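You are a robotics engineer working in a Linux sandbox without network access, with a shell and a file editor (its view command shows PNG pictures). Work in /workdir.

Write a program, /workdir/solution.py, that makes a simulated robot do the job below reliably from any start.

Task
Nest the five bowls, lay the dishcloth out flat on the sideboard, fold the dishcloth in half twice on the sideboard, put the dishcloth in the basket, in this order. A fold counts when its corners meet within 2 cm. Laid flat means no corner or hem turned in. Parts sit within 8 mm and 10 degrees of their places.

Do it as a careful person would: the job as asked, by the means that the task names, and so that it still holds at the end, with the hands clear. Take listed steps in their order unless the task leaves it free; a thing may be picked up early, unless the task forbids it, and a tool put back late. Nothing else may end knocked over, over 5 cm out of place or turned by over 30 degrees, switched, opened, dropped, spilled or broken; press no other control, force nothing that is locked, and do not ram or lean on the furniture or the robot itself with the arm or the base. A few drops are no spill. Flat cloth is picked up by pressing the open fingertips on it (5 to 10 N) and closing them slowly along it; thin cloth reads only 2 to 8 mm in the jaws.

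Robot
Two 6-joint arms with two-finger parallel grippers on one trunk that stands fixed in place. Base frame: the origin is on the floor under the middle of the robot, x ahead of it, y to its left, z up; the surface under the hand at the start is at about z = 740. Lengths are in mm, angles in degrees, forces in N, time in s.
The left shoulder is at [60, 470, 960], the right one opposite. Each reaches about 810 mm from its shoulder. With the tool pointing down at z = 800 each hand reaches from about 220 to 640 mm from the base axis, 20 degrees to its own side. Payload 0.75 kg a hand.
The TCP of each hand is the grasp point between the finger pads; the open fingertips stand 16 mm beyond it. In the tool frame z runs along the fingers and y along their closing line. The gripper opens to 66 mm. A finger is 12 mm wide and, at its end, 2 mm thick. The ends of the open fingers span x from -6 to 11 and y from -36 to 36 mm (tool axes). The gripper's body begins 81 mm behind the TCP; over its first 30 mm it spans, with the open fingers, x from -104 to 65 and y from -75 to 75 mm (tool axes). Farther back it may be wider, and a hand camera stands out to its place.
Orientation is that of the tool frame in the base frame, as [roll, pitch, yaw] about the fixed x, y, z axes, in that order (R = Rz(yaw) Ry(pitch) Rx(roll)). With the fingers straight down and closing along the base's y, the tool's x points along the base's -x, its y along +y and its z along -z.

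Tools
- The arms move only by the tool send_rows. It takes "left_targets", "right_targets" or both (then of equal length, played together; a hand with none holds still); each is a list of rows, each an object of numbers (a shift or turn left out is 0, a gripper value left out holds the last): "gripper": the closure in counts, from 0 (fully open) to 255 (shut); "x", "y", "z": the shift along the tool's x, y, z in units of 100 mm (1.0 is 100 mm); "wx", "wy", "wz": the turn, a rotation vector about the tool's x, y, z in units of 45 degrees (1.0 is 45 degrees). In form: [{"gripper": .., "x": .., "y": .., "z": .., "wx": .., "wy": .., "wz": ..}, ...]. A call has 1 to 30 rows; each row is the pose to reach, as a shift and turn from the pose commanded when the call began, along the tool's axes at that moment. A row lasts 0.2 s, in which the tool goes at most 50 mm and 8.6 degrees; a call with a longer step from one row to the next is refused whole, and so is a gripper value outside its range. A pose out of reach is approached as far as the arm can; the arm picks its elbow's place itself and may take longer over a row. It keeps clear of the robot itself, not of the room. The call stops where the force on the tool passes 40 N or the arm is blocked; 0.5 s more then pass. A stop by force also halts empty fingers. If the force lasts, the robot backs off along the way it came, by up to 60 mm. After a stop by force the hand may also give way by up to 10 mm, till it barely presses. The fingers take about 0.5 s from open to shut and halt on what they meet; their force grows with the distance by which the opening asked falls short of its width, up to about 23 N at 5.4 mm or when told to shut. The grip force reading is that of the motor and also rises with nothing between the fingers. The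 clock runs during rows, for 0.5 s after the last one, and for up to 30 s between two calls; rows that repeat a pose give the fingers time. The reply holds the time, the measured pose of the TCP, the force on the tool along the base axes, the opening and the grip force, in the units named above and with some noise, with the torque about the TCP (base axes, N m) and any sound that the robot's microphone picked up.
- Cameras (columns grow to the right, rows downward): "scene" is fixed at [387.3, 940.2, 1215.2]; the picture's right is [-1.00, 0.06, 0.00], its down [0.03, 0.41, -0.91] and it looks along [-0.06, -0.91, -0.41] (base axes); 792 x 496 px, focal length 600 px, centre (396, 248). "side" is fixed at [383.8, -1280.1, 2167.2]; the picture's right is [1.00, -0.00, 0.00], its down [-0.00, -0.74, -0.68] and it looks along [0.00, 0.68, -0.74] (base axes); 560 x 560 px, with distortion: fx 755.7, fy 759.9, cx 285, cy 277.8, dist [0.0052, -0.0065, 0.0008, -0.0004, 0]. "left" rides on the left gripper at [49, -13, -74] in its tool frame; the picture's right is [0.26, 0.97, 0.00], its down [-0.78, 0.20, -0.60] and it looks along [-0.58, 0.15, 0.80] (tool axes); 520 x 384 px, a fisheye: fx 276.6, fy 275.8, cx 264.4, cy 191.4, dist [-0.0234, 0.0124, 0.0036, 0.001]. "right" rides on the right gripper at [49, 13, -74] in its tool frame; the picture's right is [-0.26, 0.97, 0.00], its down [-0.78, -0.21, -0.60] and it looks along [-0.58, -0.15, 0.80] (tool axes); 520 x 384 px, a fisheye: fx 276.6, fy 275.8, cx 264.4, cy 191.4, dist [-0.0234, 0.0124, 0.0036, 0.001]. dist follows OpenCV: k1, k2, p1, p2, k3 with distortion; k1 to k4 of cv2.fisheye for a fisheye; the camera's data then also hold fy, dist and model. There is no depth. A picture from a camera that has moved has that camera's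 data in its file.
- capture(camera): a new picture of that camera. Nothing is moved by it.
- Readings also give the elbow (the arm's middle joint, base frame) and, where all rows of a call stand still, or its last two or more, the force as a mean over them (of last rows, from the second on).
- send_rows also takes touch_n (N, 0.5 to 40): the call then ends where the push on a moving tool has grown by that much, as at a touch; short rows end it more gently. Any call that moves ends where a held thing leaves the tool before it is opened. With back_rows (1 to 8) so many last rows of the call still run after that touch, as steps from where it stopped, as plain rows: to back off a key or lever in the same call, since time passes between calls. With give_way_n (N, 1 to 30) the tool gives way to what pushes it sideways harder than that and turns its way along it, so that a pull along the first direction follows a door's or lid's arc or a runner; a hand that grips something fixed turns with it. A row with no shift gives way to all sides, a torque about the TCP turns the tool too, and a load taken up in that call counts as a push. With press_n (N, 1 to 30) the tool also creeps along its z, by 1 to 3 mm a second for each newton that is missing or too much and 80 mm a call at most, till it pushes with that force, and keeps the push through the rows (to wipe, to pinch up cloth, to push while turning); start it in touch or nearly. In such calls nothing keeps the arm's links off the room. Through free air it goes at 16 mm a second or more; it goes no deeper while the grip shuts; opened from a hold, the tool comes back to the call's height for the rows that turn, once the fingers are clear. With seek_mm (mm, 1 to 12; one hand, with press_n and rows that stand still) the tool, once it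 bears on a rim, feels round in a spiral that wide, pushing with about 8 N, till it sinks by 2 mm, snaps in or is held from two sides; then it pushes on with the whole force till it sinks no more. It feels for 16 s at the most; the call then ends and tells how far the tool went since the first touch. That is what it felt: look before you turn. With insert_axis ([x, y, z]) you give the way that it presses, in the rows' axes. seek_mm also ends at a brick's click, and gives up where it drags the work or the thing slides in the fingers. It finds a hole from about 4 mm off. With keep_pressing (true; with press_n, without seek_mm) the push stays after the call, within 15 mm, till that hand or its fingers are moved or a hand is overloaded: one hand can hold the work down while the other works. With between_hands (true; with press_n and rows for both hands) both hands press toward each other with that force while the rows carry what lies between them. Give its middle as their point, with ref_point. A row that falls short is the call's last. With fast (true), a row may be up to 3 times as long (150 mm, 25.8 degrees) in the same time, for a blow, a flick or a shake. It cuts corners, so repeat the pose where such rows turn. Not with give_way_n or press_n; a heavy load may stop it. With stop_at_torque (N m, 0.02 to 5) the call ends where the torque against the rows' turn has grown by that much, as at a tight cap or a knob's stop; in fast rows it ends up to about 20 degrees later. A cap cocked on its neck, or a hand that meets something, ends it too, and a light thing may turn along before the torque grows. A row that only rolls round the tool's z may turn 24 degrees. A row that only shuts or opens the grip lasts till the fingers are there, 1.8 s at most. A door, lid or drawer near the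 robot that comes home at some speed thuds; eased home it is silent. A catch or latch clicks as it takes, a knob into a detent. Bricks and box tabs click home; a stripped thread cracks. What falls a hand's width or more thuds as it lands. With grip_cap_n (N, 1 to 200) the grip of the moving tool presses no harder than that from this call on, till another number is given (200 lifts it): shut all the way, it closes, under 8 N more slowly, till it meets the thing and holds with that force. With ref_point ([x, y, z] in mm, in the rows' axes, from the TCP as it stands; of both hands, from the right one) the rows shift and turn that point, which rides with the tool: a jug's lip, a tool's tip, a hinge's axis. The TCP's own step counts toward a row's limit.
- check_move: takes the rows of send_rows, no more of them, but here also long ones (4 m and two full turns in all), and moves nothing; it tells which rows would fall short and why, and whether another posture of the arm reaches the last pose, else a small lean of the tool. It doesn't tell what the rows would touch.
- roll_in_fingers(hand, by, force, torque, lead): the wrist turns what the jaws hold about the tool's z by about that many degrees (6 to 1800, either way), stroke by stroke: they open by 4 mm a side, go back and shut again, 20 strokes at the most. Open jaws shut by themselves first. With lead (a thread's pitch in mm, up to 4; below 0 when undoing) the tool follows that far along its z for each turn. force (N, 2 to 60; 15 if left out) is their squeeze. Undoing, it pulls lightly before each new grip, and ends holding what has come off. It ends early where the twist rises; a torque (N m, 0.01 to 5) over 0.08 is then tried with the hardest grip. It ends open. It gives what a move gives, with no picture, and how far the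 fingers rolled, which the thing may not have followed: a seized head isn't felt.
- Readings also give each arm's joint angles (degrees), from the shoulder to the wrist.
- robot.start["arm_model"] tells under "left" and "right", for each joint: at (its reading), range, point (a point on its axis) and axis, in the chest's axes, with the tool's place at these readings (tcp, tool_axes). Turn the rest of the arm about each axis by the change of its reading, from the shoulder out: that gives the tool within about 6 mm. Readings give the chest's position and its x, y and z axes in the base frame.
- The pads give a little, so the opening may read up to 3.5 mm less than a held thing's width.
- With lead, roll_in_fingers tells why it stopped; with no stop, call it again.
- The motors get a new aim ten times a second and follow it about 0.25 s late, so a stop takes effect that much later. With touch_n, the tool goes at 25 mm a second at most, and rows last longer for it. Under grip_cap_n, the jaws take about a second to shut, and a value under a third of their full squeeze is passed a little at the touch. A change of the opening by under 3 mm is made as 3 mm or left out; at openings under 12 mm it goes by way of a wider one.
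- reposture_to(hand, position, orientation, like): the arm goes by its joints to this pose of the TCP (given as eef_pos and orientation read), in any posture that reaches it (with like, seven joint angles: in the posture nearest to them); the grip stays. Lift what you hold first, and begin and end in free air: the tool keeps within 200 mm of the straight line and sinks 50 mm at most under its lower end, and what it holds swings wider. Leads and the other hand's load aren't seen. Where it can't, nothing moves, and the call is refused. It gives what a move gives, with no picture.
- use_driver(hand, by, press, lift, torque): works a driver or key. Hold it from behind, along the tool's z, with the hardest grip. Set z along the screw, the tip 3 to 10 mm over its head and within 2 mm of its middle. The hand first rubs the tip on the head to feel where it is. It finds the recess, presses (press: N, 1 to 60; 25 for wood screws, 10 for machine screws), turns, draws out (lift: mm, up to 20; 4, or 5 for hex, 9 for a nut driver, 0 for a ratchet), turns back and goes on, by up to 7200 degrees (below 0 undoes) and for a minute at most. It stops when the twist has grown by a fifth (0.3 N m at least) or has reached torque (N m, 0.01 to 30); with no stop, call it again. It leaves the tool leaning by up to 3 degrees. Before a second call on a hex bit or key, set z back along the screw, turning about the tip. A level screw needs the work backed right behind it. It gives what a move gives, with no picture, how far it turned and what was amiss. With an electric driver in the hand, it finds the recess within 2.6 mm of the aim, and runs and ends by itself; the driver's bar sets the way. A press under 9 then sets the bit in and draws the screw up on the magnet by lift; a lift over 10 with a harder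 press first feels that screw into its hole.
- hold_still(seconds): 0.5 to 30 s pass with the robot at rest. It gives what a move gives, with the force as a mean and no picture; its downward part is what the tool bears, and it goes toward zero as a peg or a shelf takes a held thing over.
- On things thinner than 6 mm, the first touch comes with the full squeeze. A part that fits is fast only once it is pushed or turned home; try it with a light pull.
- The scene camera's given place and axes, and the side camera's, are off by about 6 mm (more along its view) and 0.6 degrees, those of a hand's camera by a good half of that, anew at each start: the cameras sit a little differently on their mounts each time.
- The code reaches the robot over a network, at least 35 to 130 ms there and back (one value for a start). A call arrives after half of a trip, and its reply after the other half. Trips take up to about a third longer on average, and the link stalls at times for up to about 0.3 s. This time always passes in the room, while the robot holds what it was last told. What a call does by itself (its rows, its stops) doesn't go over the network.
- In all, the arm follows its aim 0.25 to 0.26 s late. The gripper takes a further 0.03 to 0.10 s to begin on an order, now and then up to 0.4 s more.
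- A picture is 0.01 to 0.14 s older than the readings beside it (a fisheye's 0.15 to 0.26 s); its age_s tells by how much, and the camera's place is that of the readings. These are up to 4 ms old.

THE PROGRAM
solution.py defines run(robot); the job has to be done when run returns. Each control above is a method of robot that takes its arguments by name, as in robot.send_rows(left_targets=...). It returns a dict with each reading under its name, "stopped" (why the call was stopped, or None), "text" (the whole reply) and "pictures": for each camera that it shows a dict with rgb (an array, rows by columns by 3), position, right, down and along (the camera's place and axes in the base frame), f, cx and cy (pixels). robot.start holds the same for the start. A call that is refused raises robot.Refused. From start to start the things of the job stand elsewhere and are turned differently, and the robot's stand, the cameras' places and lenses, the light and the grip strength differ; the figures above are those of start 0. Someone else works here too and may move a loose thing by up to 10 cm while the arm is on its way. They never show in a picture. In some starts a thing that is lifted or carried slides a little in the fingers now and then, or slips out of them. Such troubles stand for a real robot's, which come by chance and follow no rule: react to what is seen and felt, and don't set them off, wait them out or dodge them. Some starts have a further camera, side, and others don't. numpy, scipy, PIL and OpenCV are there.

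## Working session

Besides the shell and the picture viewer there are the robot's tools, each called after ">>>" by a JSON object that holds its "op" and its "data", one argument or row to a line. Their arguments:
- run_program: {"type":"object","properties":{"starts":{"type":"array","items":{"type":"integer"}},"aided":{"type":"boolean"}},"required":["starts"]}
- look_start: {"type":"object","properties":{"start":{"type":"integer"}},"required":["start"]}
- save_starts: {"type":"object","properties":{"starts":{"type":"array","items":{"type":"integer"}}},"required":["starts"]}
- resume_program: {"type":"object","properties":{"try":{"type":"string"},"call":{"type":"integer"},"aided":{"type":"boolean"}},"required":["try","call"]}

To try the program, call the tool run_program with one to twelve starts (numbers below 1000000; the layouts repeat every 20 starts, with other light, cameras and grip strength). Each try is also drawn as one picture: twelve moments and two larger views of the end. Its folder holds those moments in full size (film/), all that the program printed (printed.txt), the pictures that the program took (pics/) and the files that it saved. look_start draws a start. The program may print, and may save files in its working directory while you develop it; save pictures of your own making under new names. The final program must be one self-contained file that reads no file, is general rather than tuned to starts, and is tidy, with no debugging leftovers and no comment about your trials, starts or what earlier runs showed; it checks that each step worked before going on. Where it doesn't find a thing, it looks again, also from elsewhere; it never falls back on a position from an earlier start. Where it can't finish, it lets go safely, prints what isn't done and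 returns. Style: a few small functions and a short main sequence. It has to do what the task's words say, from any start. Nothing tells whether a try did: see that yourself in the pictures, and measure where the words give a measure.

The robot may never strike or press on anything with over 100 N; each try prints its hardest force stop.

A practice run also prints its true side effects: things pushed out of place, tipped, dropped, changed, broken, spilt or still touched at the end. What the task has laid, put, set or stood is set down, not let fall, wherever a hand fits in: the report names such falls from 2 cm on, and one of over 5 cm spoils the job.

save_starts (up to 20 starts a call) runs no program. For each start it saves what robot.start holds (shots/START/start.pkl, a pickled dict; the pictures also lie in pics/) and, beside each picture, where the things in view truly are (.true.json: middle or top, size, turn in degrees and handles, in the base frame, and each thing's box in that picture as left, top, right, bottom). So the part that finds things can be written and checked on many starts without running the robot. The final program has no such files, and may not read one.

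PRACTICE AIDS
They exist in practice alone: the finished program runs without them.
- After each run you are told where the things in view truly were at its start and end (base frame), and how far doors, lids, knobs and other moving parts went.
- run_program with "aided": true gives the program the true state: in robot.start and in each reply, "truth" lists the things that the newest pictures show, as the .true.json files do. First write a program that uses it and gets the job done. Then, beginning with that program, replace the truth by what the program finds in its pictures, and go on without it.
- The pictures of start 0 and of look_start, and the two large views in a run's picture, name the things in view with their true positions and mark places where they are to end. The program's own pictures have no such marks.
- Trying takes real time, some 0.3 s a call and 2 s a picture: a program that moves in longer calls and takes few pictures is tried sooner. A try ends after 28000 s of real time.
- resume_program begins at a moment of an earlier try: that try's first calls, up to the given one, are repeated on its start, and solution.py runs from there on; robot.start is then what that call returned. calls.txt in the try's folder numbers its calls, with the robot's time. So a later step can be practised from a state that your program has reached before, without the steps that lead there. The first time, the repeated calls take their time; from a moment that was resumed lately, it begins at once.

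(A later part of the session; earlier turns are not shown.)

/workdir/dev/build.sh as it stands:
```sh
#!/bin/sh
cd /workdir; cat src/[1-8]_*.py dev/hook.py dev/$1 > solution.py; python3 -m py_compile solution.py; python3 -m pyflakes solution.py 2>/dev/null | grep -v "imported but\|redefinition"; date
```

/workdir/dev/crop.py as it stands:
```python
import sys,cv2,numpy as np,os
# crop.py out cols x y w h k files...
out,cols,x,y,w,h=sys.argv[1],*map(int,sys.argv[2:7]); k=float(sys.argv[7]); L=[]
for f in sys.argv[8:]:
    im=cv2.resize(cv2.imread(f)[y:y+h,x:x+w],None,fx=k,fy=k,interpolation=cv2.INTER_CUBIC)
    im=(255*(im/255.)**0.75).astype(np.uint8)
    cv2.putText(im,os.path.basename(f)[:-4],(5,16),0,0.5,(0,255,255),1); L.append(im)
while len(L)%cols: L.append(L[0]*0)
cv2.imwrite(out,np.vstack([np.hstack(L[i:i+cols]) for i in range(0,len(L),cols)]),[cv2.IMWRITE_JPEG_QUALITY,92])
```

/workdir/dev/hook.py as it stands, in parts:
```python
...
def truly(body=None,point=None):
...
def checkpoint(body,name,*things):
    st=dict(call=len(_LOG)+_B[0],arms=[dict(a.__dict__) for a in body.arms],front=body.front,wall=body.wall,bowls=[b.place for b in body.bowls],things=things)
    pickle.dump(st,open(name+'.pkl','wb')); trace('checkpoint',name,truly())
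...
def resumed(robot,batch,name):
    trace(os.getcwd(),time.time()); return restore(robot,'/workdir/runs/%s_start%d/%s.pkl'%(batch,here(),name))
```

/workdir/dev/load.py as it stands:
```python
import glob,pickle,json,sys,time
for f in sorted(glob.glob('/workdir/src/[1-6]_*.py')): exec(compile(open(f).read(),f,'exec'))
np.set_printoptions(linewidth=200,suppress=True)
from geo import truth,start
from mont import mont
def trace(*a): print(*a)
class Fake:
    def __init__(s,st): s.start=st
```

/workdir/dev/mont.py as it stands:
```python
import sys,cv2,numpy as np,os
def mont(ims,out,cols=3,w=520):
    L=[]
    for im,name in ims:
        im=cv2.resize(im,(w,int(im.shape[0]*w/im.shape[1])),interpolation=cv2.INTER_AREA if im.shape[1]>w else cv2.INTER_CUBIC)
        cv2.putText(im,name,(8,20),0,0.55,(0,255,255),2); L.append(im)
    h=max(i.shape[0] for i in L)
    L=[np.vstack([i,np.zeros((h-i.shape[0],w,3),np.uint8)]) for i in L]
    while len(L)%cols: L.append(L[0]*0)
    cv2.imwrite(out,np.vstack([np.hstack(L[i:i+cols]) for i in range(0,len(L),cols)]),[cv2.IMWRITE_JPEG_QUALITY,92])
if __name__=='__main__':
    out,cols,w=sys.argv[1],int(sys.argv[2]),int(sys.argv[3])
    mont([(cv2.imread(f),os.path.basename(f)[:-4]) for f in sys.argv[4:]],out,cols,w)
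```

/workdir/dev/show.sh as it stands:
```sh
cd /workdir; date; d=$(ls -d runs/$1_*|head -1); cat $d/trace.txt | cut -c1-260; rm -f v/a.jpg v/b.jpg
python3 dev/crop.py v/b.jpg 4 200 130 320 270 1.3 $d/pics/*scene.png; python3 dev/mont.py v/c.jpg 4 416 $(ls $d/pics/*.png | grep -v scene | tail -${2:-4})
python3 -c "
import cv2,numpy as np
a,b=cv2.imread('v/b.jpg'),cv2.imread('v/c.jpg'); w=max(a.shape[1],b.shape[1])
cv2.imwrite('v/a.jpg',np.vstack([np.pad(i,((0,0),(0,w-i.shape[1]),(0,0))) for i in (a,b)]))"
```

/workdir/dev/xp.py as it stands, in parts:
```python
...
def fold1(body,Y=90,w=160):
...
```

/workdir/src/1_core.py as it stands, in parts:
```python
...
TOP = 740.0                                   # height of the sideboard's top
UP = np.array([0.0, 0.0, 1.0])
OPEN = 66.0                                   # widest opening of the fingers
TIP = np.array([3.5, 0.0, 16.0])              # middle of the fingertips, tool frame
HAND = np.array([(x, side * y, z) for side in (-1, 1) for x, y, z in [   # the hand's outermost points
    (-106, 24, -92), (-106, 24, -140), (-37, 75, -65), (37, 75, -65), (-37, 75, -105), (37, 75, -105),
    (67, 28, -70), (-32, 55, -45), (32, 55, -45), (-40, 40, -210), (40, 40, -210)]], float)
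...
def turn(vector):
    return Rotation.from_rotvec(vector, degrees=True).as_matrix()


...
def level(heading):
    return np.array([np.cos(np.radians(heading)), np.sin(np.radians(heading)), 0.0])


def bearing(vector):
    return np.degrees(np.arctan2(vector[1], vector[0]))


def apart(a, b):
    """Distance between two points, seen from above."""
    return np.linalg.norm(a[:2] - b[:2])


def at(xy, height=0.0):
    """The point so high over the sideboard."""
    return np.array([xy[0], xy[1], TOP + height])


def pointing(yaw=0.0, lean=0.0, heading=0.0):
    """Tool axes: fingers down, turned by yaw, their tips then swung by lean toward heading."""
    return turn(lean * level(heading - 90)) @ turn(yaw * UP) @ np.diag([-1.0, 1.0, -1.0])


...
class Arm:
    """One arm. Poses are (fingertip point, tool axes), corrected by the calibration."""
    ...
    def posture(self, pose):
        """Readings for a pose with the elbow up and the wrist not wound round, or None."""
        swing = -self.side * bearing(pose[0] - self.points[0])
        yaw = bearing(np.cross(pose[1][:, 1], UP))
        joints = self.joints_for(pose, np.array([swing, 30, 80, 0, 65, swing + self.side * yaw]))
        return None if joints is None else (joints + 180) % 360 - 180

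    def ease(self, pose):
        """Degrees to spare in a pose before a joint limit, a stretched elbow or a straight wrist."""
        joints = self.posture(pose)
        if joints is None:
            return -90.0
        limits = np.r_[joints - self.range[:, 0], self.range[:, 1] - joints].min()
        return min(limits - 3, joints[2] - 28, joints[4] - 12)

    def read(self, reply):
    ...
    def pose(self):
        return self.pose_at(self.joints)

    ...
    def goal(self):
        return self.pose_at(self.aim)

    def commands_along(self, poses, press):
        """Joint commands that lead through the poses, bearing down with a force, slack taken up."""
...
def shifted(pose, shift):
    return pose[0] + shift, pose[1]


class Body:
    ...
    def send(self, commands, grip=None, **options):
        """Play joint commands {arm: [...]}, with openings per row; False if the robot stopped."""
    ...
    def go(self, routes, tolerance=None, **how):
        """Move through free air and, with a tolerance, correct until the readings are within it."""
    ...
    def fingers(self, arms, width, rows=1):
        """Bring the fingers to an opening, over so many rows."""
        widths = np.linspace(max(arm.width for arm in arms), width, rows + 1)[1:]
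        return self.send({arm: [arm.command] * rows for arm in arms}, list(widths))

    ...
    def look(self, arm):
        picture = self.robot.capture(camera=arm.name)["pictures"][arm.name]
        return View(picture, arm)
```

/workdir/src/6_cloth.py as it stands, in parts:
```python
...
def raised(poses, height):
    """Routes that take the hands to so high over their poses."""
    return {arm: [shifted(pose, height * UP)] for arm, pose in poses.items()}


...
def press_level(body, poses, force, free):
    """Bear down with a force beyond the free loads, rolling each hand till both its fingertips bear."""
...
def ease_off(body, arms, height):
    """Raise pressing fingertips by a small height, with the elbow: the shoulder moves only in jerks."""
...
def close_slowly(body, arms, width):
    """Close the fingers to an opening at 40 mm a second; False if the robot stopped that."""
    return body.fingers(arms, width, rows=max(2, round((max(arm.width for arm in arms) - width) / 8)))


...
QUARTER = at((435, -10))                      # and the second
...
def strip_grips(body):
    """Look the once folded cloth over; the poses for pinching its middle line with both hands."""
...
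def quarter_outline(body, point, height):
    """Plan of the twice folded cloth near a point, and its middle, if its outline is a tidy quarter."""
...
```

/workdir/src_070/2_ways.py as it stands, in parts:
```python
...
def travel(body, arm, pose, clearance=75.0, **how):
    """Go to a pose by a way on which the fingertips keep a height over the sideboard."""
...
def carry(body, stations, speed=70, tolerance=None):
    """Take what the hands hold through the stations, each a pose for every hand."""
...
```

View /workdir/v/a.jpg

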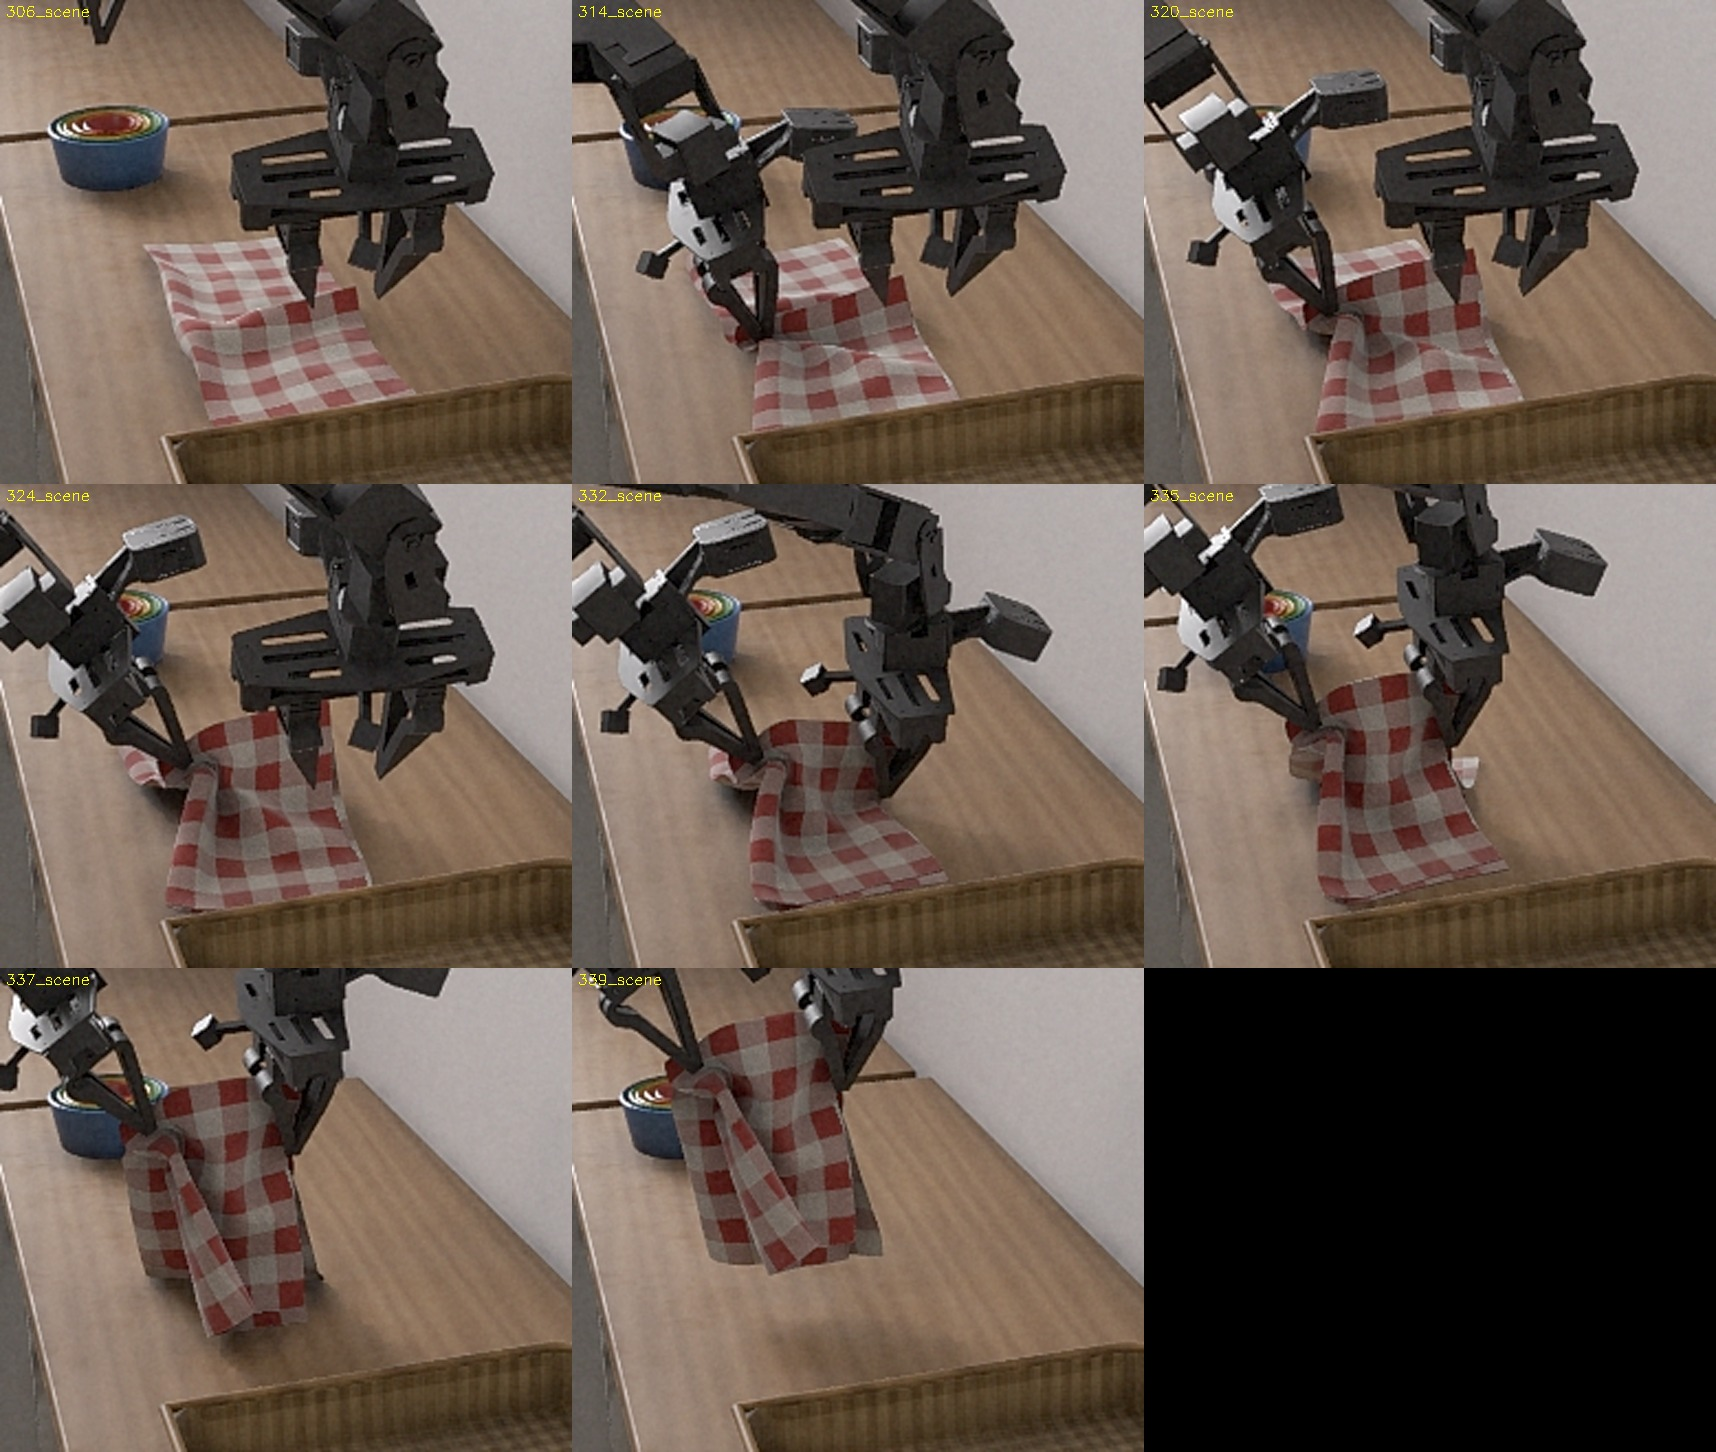

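```bash
cd /workdir; cat > dev/n7.py <<'EOF'
def vary(robot): V.update(shots=('stroke','turned','up','pre','in','shut','hang','low','QUARTER'))
def flank(apex,heading,lam,beta,inset=20,drop=26):
    out,left=level(heading),level(heading+90)
    s=np.sin(np.radians(beta))*left-np.cos(np.radians(beta))*UP; n=-(np.cos(np.radians(beta))*left+np.sin(np.radians(beta))*UP)
    d=np.cos(np.radians(lam))*s-np.sin(np.radians(lam))*out
    return apex-inset*out+drop*s,np.column_stack([np.cross(n,d),n,d])
def stroke(body,poses,force,width):
    arms=list(poses)
    body.go(raised(poses,14),speed=80,tolerance=1.2,width=OPEN)
    body.go(raised(poses,4),speed=30)
    free={arm:arm.load for arm in arms}
    for _ in range(3):
        press_level(body,poses,force,free)
        close_slowly(body,arms,width)
        if max(arm.width for arm in arms)<width+6: break
    trace('stroke',[(arm.width,round(arm.load-free[arm],1)) for arm in arms],truly(body))
def job(body):
    left,right=body.arms
    poses=strip_grips(body)
    travel(body,right,shifted(poses[right],30*UP),clearance=60,width=OPEN)
    travel(body,left,shifted(poses[left],np.array([0,130,40])),clearance=60,width=OPEN,rest=0)
    body.go({left:[shifted(poses[left],30*UP)]},speed=90)
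    stroke(body,poses,5,36)
    near,far=poses[left][0],poses[right][0]
    middle,facing=(near+far)/2,bearing(far-near); H=-60; centre=np.array([405,-40,middle[2]])
    def swung(pose,share):
        spin=turn(share*(H-facing)*UP)
        return middle+share*(centre-middle)+spin@(pose[0]-middle),spin@pose[1]
    body.go({arm:[swung(arm.goal,s) for s in (.25,.5,.75,1)] for arm in poses},speed=40,press=5)
    trace('turned',[(arm.pose[0]-arm.goal[0]).round(1).tolist() for arm in body.arms],truly(body))
    poses={arm:swung(pose,1) for arm,pose in poses.items()}
    body.go(raised(poses,14),speed=40,rest=0)
    stroke(body,poses,5,36)
    near,far=poses[left][0],poses[right][0]
    body.go({left:[shifted(poses[left],9*UP)],right:[shifted(poses[right],55*UP)]},speed=50,tolerance=2)
    for _ in range(3):
        if close_slowly(body,[left],0): break
    trace('shut',left.width,truly(body))
    checkpoint(body,'tent',near,far)
    finish(body,near,far)
def finish(body,near,far):
    left,right=body.arms; H=bearing(far-near); out=level(H); hem=far+17*out
    body.go({right:[(at(far+110*out,110),pointing(H))]},rest=0)
    carry(body,[{left:(at(near,42),pointing(H,37,H))}],speed=50,tolerance=2)
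    trace('up',truly(body))
    grip=flank(at(hem,72),H,52,12); n=grip[1][:,1]
    low=shifted(grip,-16*n-20*UP-4*level(H+90))
    travel(body,right,shifted(low,70*out+40*UP),clearance=100,width=32,rest=0)
    body.go({right:[shifted(low,45*out)]},speed=70,tolerance=1.5,rest=2)
    body.look(right); trace('pre',right.joints.round())
    body.go({right:[low,shifted(grip,-16*n)]},speed=40,tolerance=1.5,rest=2)
    body.look(right); trace('in',truly(body))
    shares=np.linspace(0,1,6)[1:]
    commands,right.aim,right.lead=right.commands_along([shifted(grip,-16*n*(1-s)) for s in shares],0)
    body.send({right:commands},list(32*(1-shares))); body.fingers([right],0,rows=2)
    body.look(right); trace('shut',right.width,truly(body))
    span=apart(near,hem)
    def station(xy,height,heading,roll=0,beta=6):
        tip=at(xy,height)-span/2*level(heading); spin=turn([0,roll,0])
        g=flank(tip+(span+1)*level(heading)+30*UP,heading,52,beta)
        return {left:(tip,spin@pointing(heading,35,heading)),right:(tip+spin@(g[0]-tip),spin@g[1])}
    middle=(near+hem)/2; x,y,gap=*QUARTER[:2],body.front-19
    carry(body,[station(middle,110,H),station(middle-[20,0,0],185,H-10),station((320,y-10),185,-85),station((gap,y),185,-90)],tolerance=2.5)
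    body.robot.hold_still(seconds=1)
    trace('hang',truly(body))
    carry(body,[station((ahead,y),height,-90,roll,0) for ahead,height,roll in ((gap,115,0),(290,68,12),(340,32,20),(x-15,18,20),(x,14,15))],speed=60)
    trace('low',[(arm.pose[0]-arm.goal[0]).round(1).tolist() for arm in body.arms],truly(body))
    body.fingers(body.arms,14)
    body.go({right:[shifted(right.goal,np.array([0,-35,3])),shifted(right.goal,np.array([0,-60,60]))],left:[shifted(left.goal,-s*left.goal[1][:,2]) for s in (30,70)]},speed=50)
    checkpoint(body,'fold2')
    quarter_outline(body,QUARTER-[70,0,0],5)
def main(robot):
    body,_=resumed(robot,'070','fold1')
    try: job(body)
    except Unfinished as why: trace('UNFINISHED',why)
EOF
sh dev/build.sh n7.py; cd dev; cat > t7.py <<'EOF'
from load import *
import pickle
V={}; exec(open('n7.py').read())
st=pickle.load(open('/workdir/runs/070_start115/fold1.pkl','rb')); arms={}
for dd in st['arms']:
    a=Arm.__new__(Arm); a.__dict__.update(dd); arms[a.name]=a
R,L=arms['right'],arms['left']
def low(p): return round((p[0]+(HAND-TIP)@p[1].T)[:,2].min()-TOP)
def minx(p): return round((p[0]+(HAND-TIP)@p[1].T)[:,0].min())
H=-60; out=level(H); hem=at((405,-40))+62*out
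grip=flank(at(hem,72),H,52,12); n=grip[1][:,1]; lo=shifted(grip,-16*n-20*UP-4*level(H+90))
for p in (grip,lo,shifted(lo,45*out),shifted(lo,70*out+40*UP)): print(p[0].round(),round(R.ease(p)),low(p),R.posture(p).round())
span=107
def station(xy,height,heading,roll=0,beta=6):
    tip=at(xy,height)-span/2*level(heading); spin=turn([0,roll,0])
    g=flank(tip+(span+1)*level(heading)+30*UP,heading,52,beta)
    return {L:(tip,spin@pointing(heading,35,heading)),R:(tip+spin@(g[0]-tip),spin@g[1])}
for s in [station((410,-47),110,H),station((390,-47),185,H-10),station((320,-20),185,-85),station((230,-10),185,-90)]+[station((a,-10),h,-90,r,0) for a,h,r in ((230,115,0),(290,68,12),(340,32,20),(420,18,20),(435,14,15))]:
    print([(round(a.ease(p)),low(p),minx(p),p[0].round().tolist()) for a,p in s.items()])
EOF
python3 t7.py
```

```text
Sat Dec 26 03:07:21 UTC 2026
[431. -74. 787.] 18 44 [  28.   49.   82.   65.   61. -140.]
[441. -68. 770.] 14 27 [  28.   53.   78.   65.   61. -140.]
[ 463. -107.  770.] 14 27 [  23.   53.   77.   62.   65. -141.]
[ 476. -128.  810.] 18 67 [  20.   49.   77.   60.   69. -138.]
[(10, 144, 269, [383.0, -1.0, 850.0]), (25, 114, 377, [430.0, -76.0, 854.0])]
[(23, 219, 268, [372.0, 3.0, 925.0]), (41, 189, 340, [404.0, -78.0, 929.0])]
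[(25, 219, 232, [315.0, 33.0, 925.0]), (25, 189, 246, [326.0, -54.0, 929.0])]
[(20, 219, 155, [230.0, 44.0, 925.0]), (9, 189, 147, [233.0, -44.0, 929.0])]
[(10, 149, 155, [230.0, 44.0, 855.0]), (15, 122, 155, [230.0, -44.0, 859.0])]
[(25, 89, 226, [290.0, 44.0, 808.0]), (28, 69, 222, [291.0, -44.0, 812.0])]
[(26, 45, 286, [340.0, 44.0, 772.0]), (26, 29, 279, [341.0, -44.0, 776.0])]
[(15, 31, 366, [420.0, 44.0, 758.0]), (16, 15, 359, [421.0, -44.0, 762.0])]
[(15, 32, 375, [435.0, 44.0, 754.0]), (15, 13, 370, [436.0, -44.0, 758.0])]
```

```bash
cd /workdir; sed -i 's/((gap,115,0),(290,68,12)/((gap,170,12),(gap,118,16),(290,68,18)/' dev/n7.py; sh dev/build.sh n7.py
```

```text
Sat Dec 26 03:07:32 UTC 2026
```

>>> {"op": "resume_program", "data": {
  "try": "070_start115",
  "call": 249,
  "aided": true
}}

```text
start 115: the program ran to its end; ended at 478 s after 84 calls; force stops 0; side effects: none; picture: runs/078_start115/film.png
truly, at the start (base frame, mm): blue prep bowl middle [358.0, 226.0, 765.0], turned -93.0 degrees; green prep bowl middle [552.0, 358.0, 763.0], turned -93.0 degrees; yellow prep bowl middle [417.0, 358.0, 761.0], turned -78.0 degrees; orange prep bowl middle [481.0, 238.0, 759.0], turned -82.0 degrees; red prep bowl middle [537.0, 131.0, 757.0], turned -105.0 degrees; dishcloth middle [417.0, -28.0, 753.0], its own corners [[337.0, 77.0, 741.0], [332.0, -116.0, 741.0], [520.0, -131.0, 751.0], [513.0, 60.0, 741.0]], 40% lying open; sideboard top [448.0, -30.0, 740.0], turned 90.0 degrees; cloth basket top [440.0, -355.0, 744.0], turned -90.0 degrees; basket middle [440.0, -355.0, 762.0], turned -90.0 degrees
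truly, at the end (base frame, mm): blue prep bowl middle [359.0, 317.0, 765.0], turned -94.0 degrees; green prep bowl middle [360.0, 319.0, 767.0], turned -97.0 degrees; yellow prep bowl middle [358.0, 318.0, 769.0], turned -82.0 degrees; orange prep bowl middle [359.0, 321.0, 771.0], turned -55.0 degrees; red prep bowl middle [360.0, 319.0, 773.0], turned -170.0 degrees; dishcloth middle [369.0, 29.0, 750.0], its own corners [[242.0, 30.0, 741.0], [272.0, 5.0, 742.0], [296.0, -47.0, 742.0], [283.0, -26.0, 741.0]], 28% lying open; sideboard top [448.0, -30.0, 740.0], turned 90.0 degrees; cloth basket top [440.0, -355.0, 744.0], turned -90.0 degrees; basket middle [440.0, -355.0, 762.0], turned -90.0 degrees
```

```bash
cd /workdir; sh dev/show.sh 078 4
```

```text
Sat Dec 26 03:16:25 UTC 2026
0 #0 /workdir/runs/078_start115 1798254478.657989
366 #251 corner 45 [468. 130.] [478. 134.] True err3 [-2, 2]
370 #253 corner -45 [ 468. -230.] [ 474. -225.] True err1 [-1, 0]
374 #256 FOLD1 358 144 -0.6 | GAPS [6, -3, 1] [2, 3, 1] NL [474, 135, 741] NR [475, -225, 741] top 757 open 0.51
374 #256 border [0.  2.6 0. ]
374 #256 border [-0.  -3.2  0. ]
391 #269 press [([-0.7, -1.2, -0.7], 9.1, -0.3), ([-0.1, -1.6, 0.2], 10.7, 0.06)]
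395 #270 stroke [(35.2, 14.0), (34.0, 7.9)] | GAPS [4, -1, 1] [2, 3, 1] NL [480, 118, 741] NR [476, -208, 741] top 765 open 0.47
398 #272 turned [[-1.9, -1.1, 0.4], [-0.2, -1.0, -0.3]] | GAPS [0, -4, 1] [3, 0, 1] NL [576, -3, 741] NR [295, -162, 741] top 764 open 0.47
409 #283 press [([0.2, -0.5, -0.9], 9.4, 0.05), ([-0.1, -1.3, 0.2], 5.3, -0.05)]
413 #284 stroke [(35.5, 3.6), (35.5, 5.1)] | GAPS [-5, 0, 2] [4, 0, 1] NL [568, -22, 741] NR [304, -153, 741] top 775 open 0.43
417 #288 shut 3.2 | GAPS [-7, 0, 2] [2, 0, 1] NL [568, -16, 741] NR [302, -149, 741] top 778 open 0.42
417 #289 checkpoint tent | GAPS [-7, 0, 2] [2, 0, 1] NL [568, -16, 741] NR [302, -149, 741] top 778 open 0.42
423 #294 up | GAPS [-8, -1, 2] [2, 0, 1] NL [563, -13, 741] NR [307, -145, 741] top 802 open 0.41
437 #303 pre [  23.   53.   77.   63.   65. -142.]
441 #307 in | GAPS [-9, -1, 2] [3, 0, 1] NL [563, -13, 741] NR [307, -145, 741] top 806 open 0.41
444 #311 shut 1.8 | GAPS [-9, -1, 2] [3, 0, 1] NL [563, -13, 741] NR [307, -145, 741] top 811 open 0.41
455 #319 hang | GAPS [-39, -37, 20] [-26, -44, 31] NL [274, -4, 741] NR [233, -11, 758] top 950 open 0.10
465 #326 low [[0.2, -0.2, 3.5], [-0.4, -0.2, -3.5]] | GAPS [38, -55, 1] [21, -54, 1] NL [242, 31, 740] NR [272, 8, 742] top 780 open 0.26
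469 #329 checkpoint fold2 | GAPS [41, -56, 0] [24, -52, 0] NL [242, 30, 741] NR [272, 5, 742] top 774 open 0.28
477 #332 QUARTER [360.  26.] [157. 218.] 86 24977 | GAPS [41, -56, 0] [24, -52, 0] NL [242, 30, 741] NR [272, 5, 742] top 774 open 0.28
477 #333 UNFINISHED the second fold did not come out even
```

View /workdir/v/a.jpg

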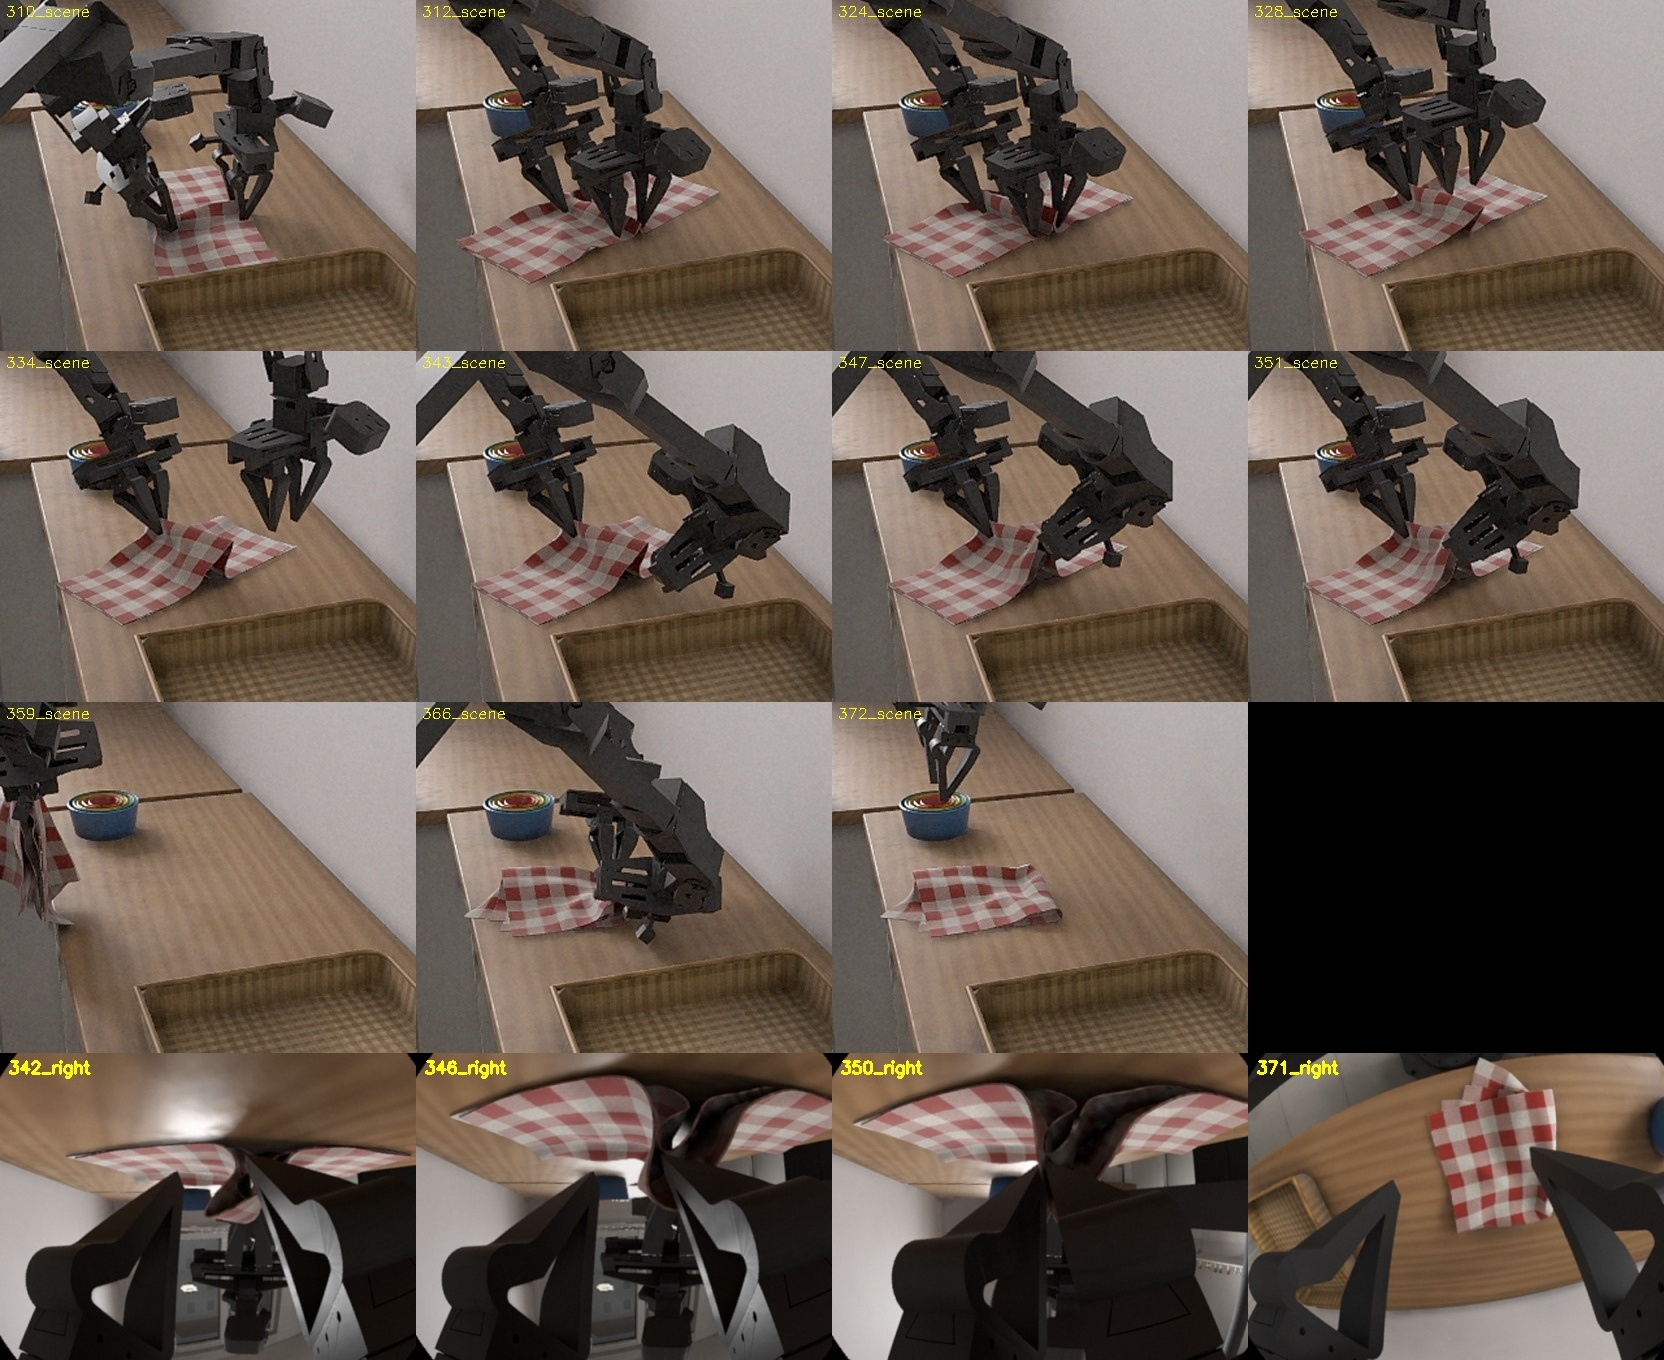

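```bash
cd /workdir; python3 - <<'EOF'
import cv2,numpy as np,glob
d='runs/078_start115/pics/'
ims=[]
for n in ('342','346','350'):
    i=cv2.imread(d+n+'_right.png')[0:260,160:460][::-1,::-1]; i=(255*(i/255.)**0.55).astype(np.uint8); ims.append(cv2.resize(i,None,fx=2,fy=2,interpolation=cv2.INTER_CUBIC))
sc=[cv2.resize(cv2.imread(d+n+'_scene.png')[250:380,290:440],None,fx=4,fy=4,interpolation=cv2.INTER_CUBIC) for n in ('324','328','334')]
cv2.imwrite('v/a.jpg',np.vstack([np.hstack(ims),np.hstack(sc)]))
EOF
```

```text
(no output)
```

View /workdir/v/a.jpg

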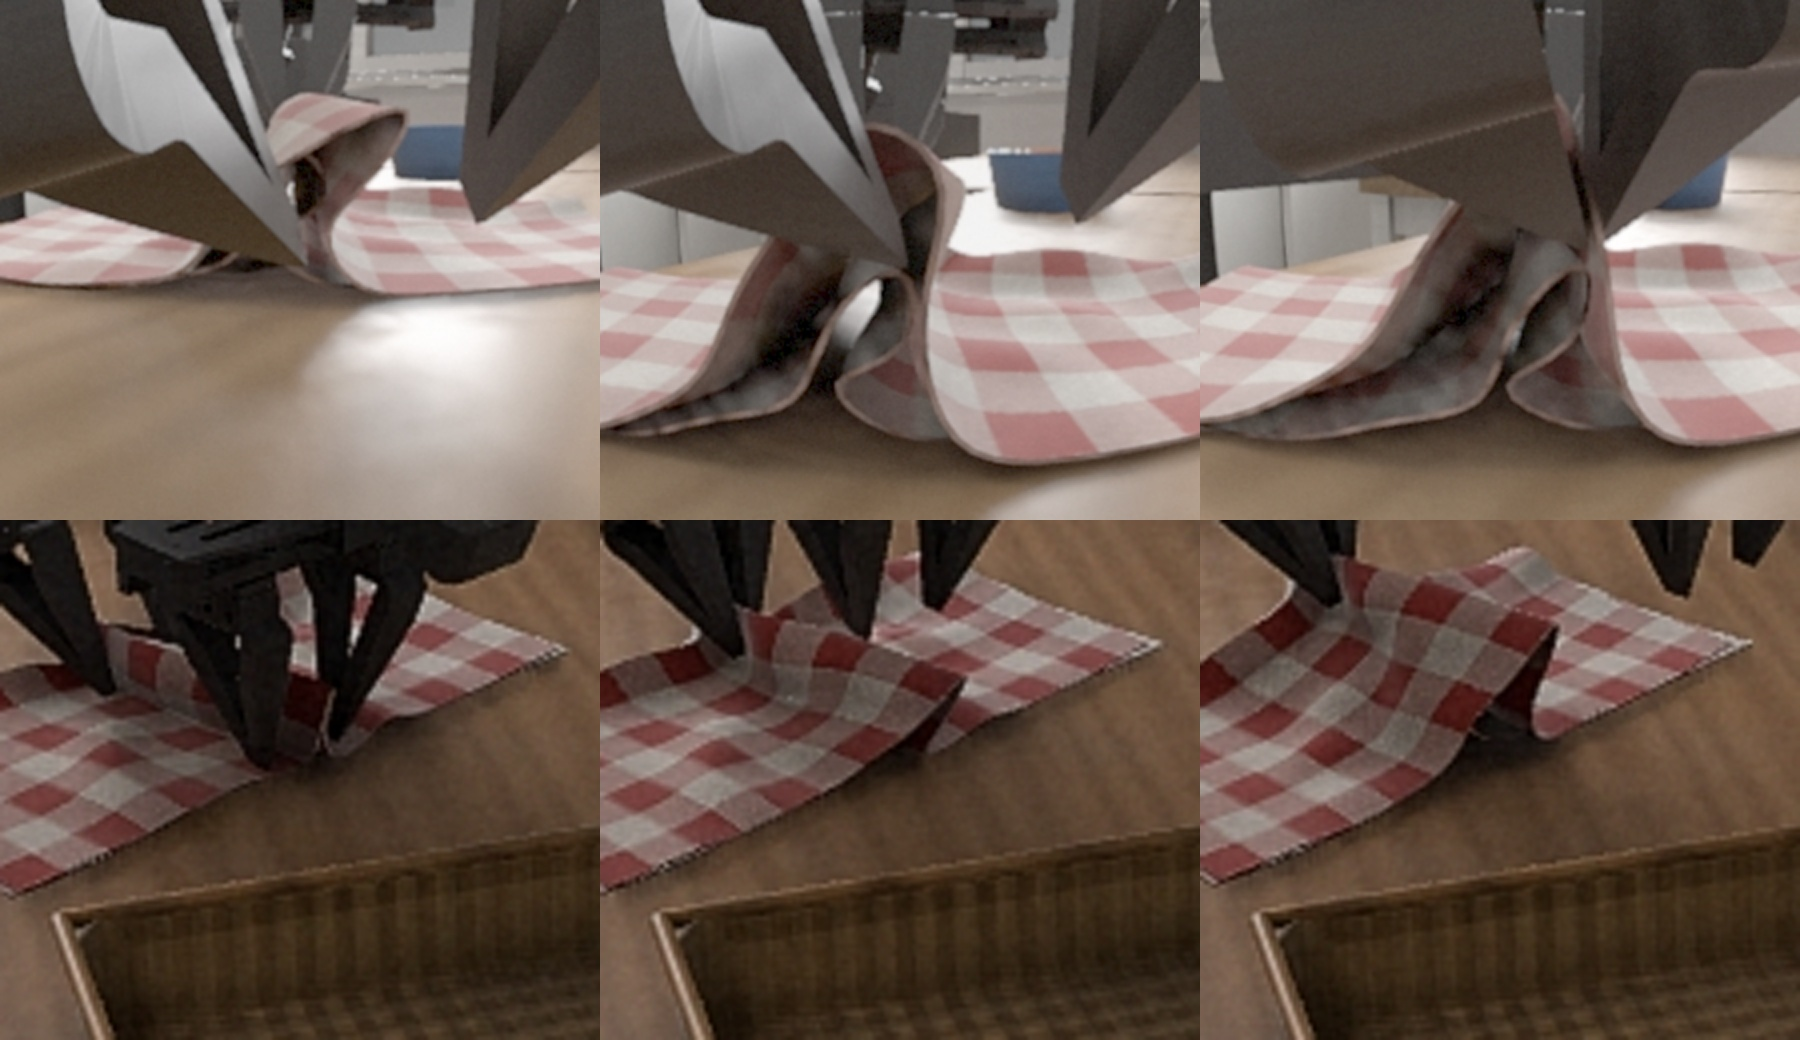

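```bash
cd /workdir
cat > dev/n8.py <<'EOF'
def vary(robot): V.update(shots=('turned','pre','in','rolled','shut','hang','low','QUARTER'))
def blade(point,heading,dip,roll,width,ref=(3.5,16)):
    """Pose with a point of the under finger's face at `point`."""
    axes=pointing(heading+180,90-dip,heading+180)@turn([0,0,V['sg']*roll])
    return point+axes@(TIP-[ref[0],width/2,ref[1]]),axes
V['sg']=1 if blade.__code__ and (pointing(180,55,180)@turn([0,0,90]))[2,1]<0 else -1
def job(body):
    left,right=body.arms
    poses=strip_grips(body)
    travel(body,right,shifted(poses[right],30*UP),clearance=60,width=OPEN)
    travel(body,left,shifted(poses[left],np.array([0,130,40])),clearance=60,width=OPEN,rest=0)
    body.go({left:[shifted(poses[left],30*UP)]},speed=90)
    body.go(raised(poses,14),speed=80,tolerance=1.2)
    body.go(raised(poses,4),speed=30)
    free={arm:arm.load for arm in poses}
    press_level(body,poses,5,free)
    close_slowly(body,body.arms,50)
    trace('stroke',[(arm.width,round(arm.load-free[arm],1)) for arm in body.arms],truly(body))
    near,far=poses[left][0],poses[right][0]
    middle,facing=(near+far)/2,bearing(far-near); H=-70; centre=np.array([420,-10,middle[2]])
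    def swung(pose,share):
        spin=turn(share*(H-facing)*UP)
        return middle+share*(centre-middle)+spin@(pose[0]-middle),spin@pose[1]
    body.go({arm:[swung(arm.goal,s) for s in (.25,.5,.75,1)] for arm in poses},speed=40,press=5)
    trace('turned',[(arm.pose[0]-arm.goal[0]).round(1).tolist() for arm in body.arms],truly(body))
    near,far=left.pose[0],right.pose[0]; out=level(H); hem=at(far+17*out)
    body.go({right:[shifted(right.goal,45*UP),(at(far+110*out,110),pointing(H))]},speed=90,rest=0)
    travel(body,right,blade(hem+60*out+50*UP,H,36,90,50),clearance=100,width=50,rest=0)
    body.go({right:[blade(hem+16*out+10*UP,H,36,90,50)]},speed=70,tolerance=1.2,rest=2)
    body.look(right); trace('pre',right.joints.round(),truly(body))
    checkpoint(body,'tent',near,hem,H,free[left])
    finish(body,near,hem,H,free[left])
def finish(body,near,hem,H,free):
    left,right=body.arms; out=level(H)
    body.go({right:[blade(hem+10*out+1*UP,H,36,90,50)]},speed=30,press=2,rest=2)
    trace('down',(right.pose[0]-right.goal[0]).round(1)); body.look(right)
    body.go({right:[blade(hem-12*out+1*UP,H,36,90,50)]},speed=25,press=2,rest=0)
    body.go({right:[blade(hem-26*out+6*UP,H,33,90,50)]},speed=25,rest=2)
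    body.look(right); trace('in',(right.pose[0]-right.goal[0]).round(1),truly(body))
    pose=left.goal
    press_level(body,{left:pose},5,{left:free}); close_slowly(body,[left],33); ease_off(body,[left],5)
    for _ in range(3):
        if close_slowly(body,[left],0): break
    trace('L',left.width)
    edge=hem+9*level(H+90)-2*out; ref=(14,-12)
    body.go({left:[(at(near,28),pointing(H,33,H))],right:[blade(edge+36*UP,H,28,80,50,ref)]},speed=40,rest=0)
    body.go({left:[(at(near,50),pointing(H,33,H))],right:[blade(edge+52*UP,H,28,30,50,ref)]},speed=40,rest=2)
    body.look(right); trace('rolled',truly(body))
    shares=np.linspace(0,1,8)[1:]
    commands,right.aim,right.lead=right.commands_along([blade(edge+52*UP,H,28,30,50*(1-s),ref) for s in shares],0)
    body.send({right:commands},list(50*(1-shares))); body.fingers([right],0,rows=2)
    body.look(right); trace('shut',right.width,truly(body))
    span=apart(near,hem)
    def station(xy,height,heading,roll=0,dip=30):
        tip=at(xy,height)-span/2*level(heading); spin=turn([0,roll,0])
        g=blade(tip+(span-1)*level(heading)+4*level(heading+90),heading,dip,8,0,ref)
        return {left:(tip,spin@pointing(heading,33,heading)),right:(tip+spin@(g[0]-tip),spin@g[1])}
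    middle=(near+hem)/2; x,y,gap=*QUARTER[:2],body.front-19
    carry(body,[station(middle,110,H),station(middle-[20,0,0],200,H-10),station((320,y-10),200,-88),station((gap,y),200,-90)],tolerance=2.5)
    body.robot.hold_still(seconds=1)
    trace('hang',truly(body))
    carry(body,[station((ahead,y),height,-90,roll,dip) for ahead,height,roll,dip in ((gap,175,12,30),(gap,135,16,32),(290,80,18,32),(340,45,20,34),(x-15,28,20,36),(x,24,15,38))],speed=60)
    trace('low',[(arm.pose[0]-arm.goal[0]).round(1).tolist() for arm in body.arms],truly(body))
    body.fingers(body.arms,14)
    body.go({right:[shifted(right.goal,np.array([0,-40,3])),shifted(right.goal,np.array([0,-60,60]))],left:[shifted(left.goal,-s*left.goal[1][:,2]) for s in (30,70)]},speed=50)
    checkpoint(body,'fold2')
    quarter_outline(body,QUARTER-[70,0,0],5)
def main(robot):
    body,_=resumed(robot,'070','fold1')
    try: job(body)
    except Unfinished as why: trace('UNFINISHED',why)
EOF
sh dev/build.sh n8.py; cd dev; cat > t7.py <<'EOF'
from load import *
import pickle
V={}; exec(open('n8.py').read())
st=pickle.load(open('/workdir/runs/070_start115/fold1.pkl','rb')); arms={}
for dd in st['arms']:
    a=Arm.__new__(Arm); a.__dict__.update(dd); arms[a.name]=a
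R,L=arms['right'],arms['left']
def low(p): return round((p[0]+(HAND-TIP)@p[1].T)[:,2].min()-TOP)
def minx(p): return round((p[0]+(HAND-TIP)@p[1].T)[:,0].min())
def miny(p): return round((p[0]+(HAND-TIP)@p[1].T)[:,1].min())
H=-70; out=level(H); hem=at((420,-10))+62*out; ref=(14,-12); edge=hem+9*level(H+90)-2*out
for p in (blade(hem+60*out+50*UP,H,36,90,50),blade(hem+10*out+1*UP,H,36,90,50),blade(hem-26*out+6*UP,H,33,90,50),blade(edge+36*UP,H,28,80,50,ref),blade(edge+44*UP,H,28,55,50,ref),blade(edge+52*UP,H,28,30,50,ref),blade(edge+52*UP,H,28,30,0,ref)): print(p[0].round(),round(R.ease(p)),low(p),miny(p),R.posture(p).round(),p[1][:,1].round(2))
span=107
def station(xy,height,heading,roll=0,dip=30):
    tip=at(xy,height)-span/2*level(heading); spin=turn([0,roll,0])
    g=blade(tip+(span-1)*level(heading)+4*level(heading+90),heading,dip,8,0,ref)
    return {L:(tip,spin@pointing(heading,33,heading)),R:(tip+spin@(g[0]-tip),spin@g[1])}
gap=230;x=435
for s in [station((420,-17),110,H),station((400,-17),200,H-10),station((320,-20),200,-88),station((230,-10),200,-90)]+[station((a,-10),h,-90,r,d) for a,h,r,d in ((gap,175,12,30),(gap,135,16,32),(290,80,18,32),(340,45,20,34),(x-15,28,20,36),(x,24,15,38))]:
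    print([(round(a.ease(p)),low(p),minx(p),p[0].round().tolist()) for a,p in s.items()])
EOF
python3 t7.py
```

```text
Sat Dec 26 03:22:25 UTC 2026
[ 457. -111.  810.] 20 57 -320 [ 23.  47.  82.  63.  66. 144.] [ 0.2  -0.55 -0.81]
[440. -64. 761.] 13 8 -273 [ 28.  54.  79.  68.  61. 143.] [ 0.2  -0.55 -0.81]
[428. -31. 767.] 12 8 -244 [ 32.  55.  77.  72.  60. 143.] [ 0.19 -0.51 -0.84]
[431. -30. 786.] 12 14 -249 [ 30.  55.  77.  76.  64. 151.] [-0.01 -0.49 -0.87]
[442. -26. 794.] -7 21 -237 [ 30.  55.  73.  74.  65. 179.] [-0.41 -0.56 -0.72]
[452. -25. 798.] 10 37 -241 [  30.   57.   69.   73.   66. -153.] [-0.73 -0.52 -0.44]
[434. -38. 787.] 12 26 -254 [  30.   55.   76.   75.   65. -159.] [-0.73 -0.52 -0.44]
[(16, 146, 299, [402.0, 33.0, 850.0]), (21, 90, 374, [430.0, -38.0, 845.0])]
[(33, 236, 301, [391.0, 36.0, 940.0]), (39, 180, 337, [407.0, -39.0, 935.0])]
[(31, 236, 240, [318.0, 33.0, 940.0]), (29, 180, 245, [323.0, -43.0, 935.0])]
[(25, 236, 155, [230.0, 44.0, 940.0]), (18, 180, 153, [233.0, -33.0, 935.0])]
[(31, 198, 167, [230.0, 44.0, 915.0]), (27, 154, 164, [231.0, -33.0, 910.0])]
[(30, 154, 172, [230.0, 44.0, 875.0]), (29, 114, 166, [231.0, -33.0, 869.0])]
[(33, 97, 234, [290.0, 44.0, 820.0]), (34, 58, 226, [291.0, -33.0, 813.0])]
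[(27, 60, 287, [340.0, 44.0, 785.0]), (25, 24, 278, [340.0, -33.0, 778.0])]
[(15, 43, 367, [420.0, 44.0, 768.0]), (15, 10, 358, [420.0, -34.0, 760.0])]
[(16, 44, 375, [435.0, 44.0, 764.0]), (14, 11, 372, [435.0, -34.0, 755.0])]
```

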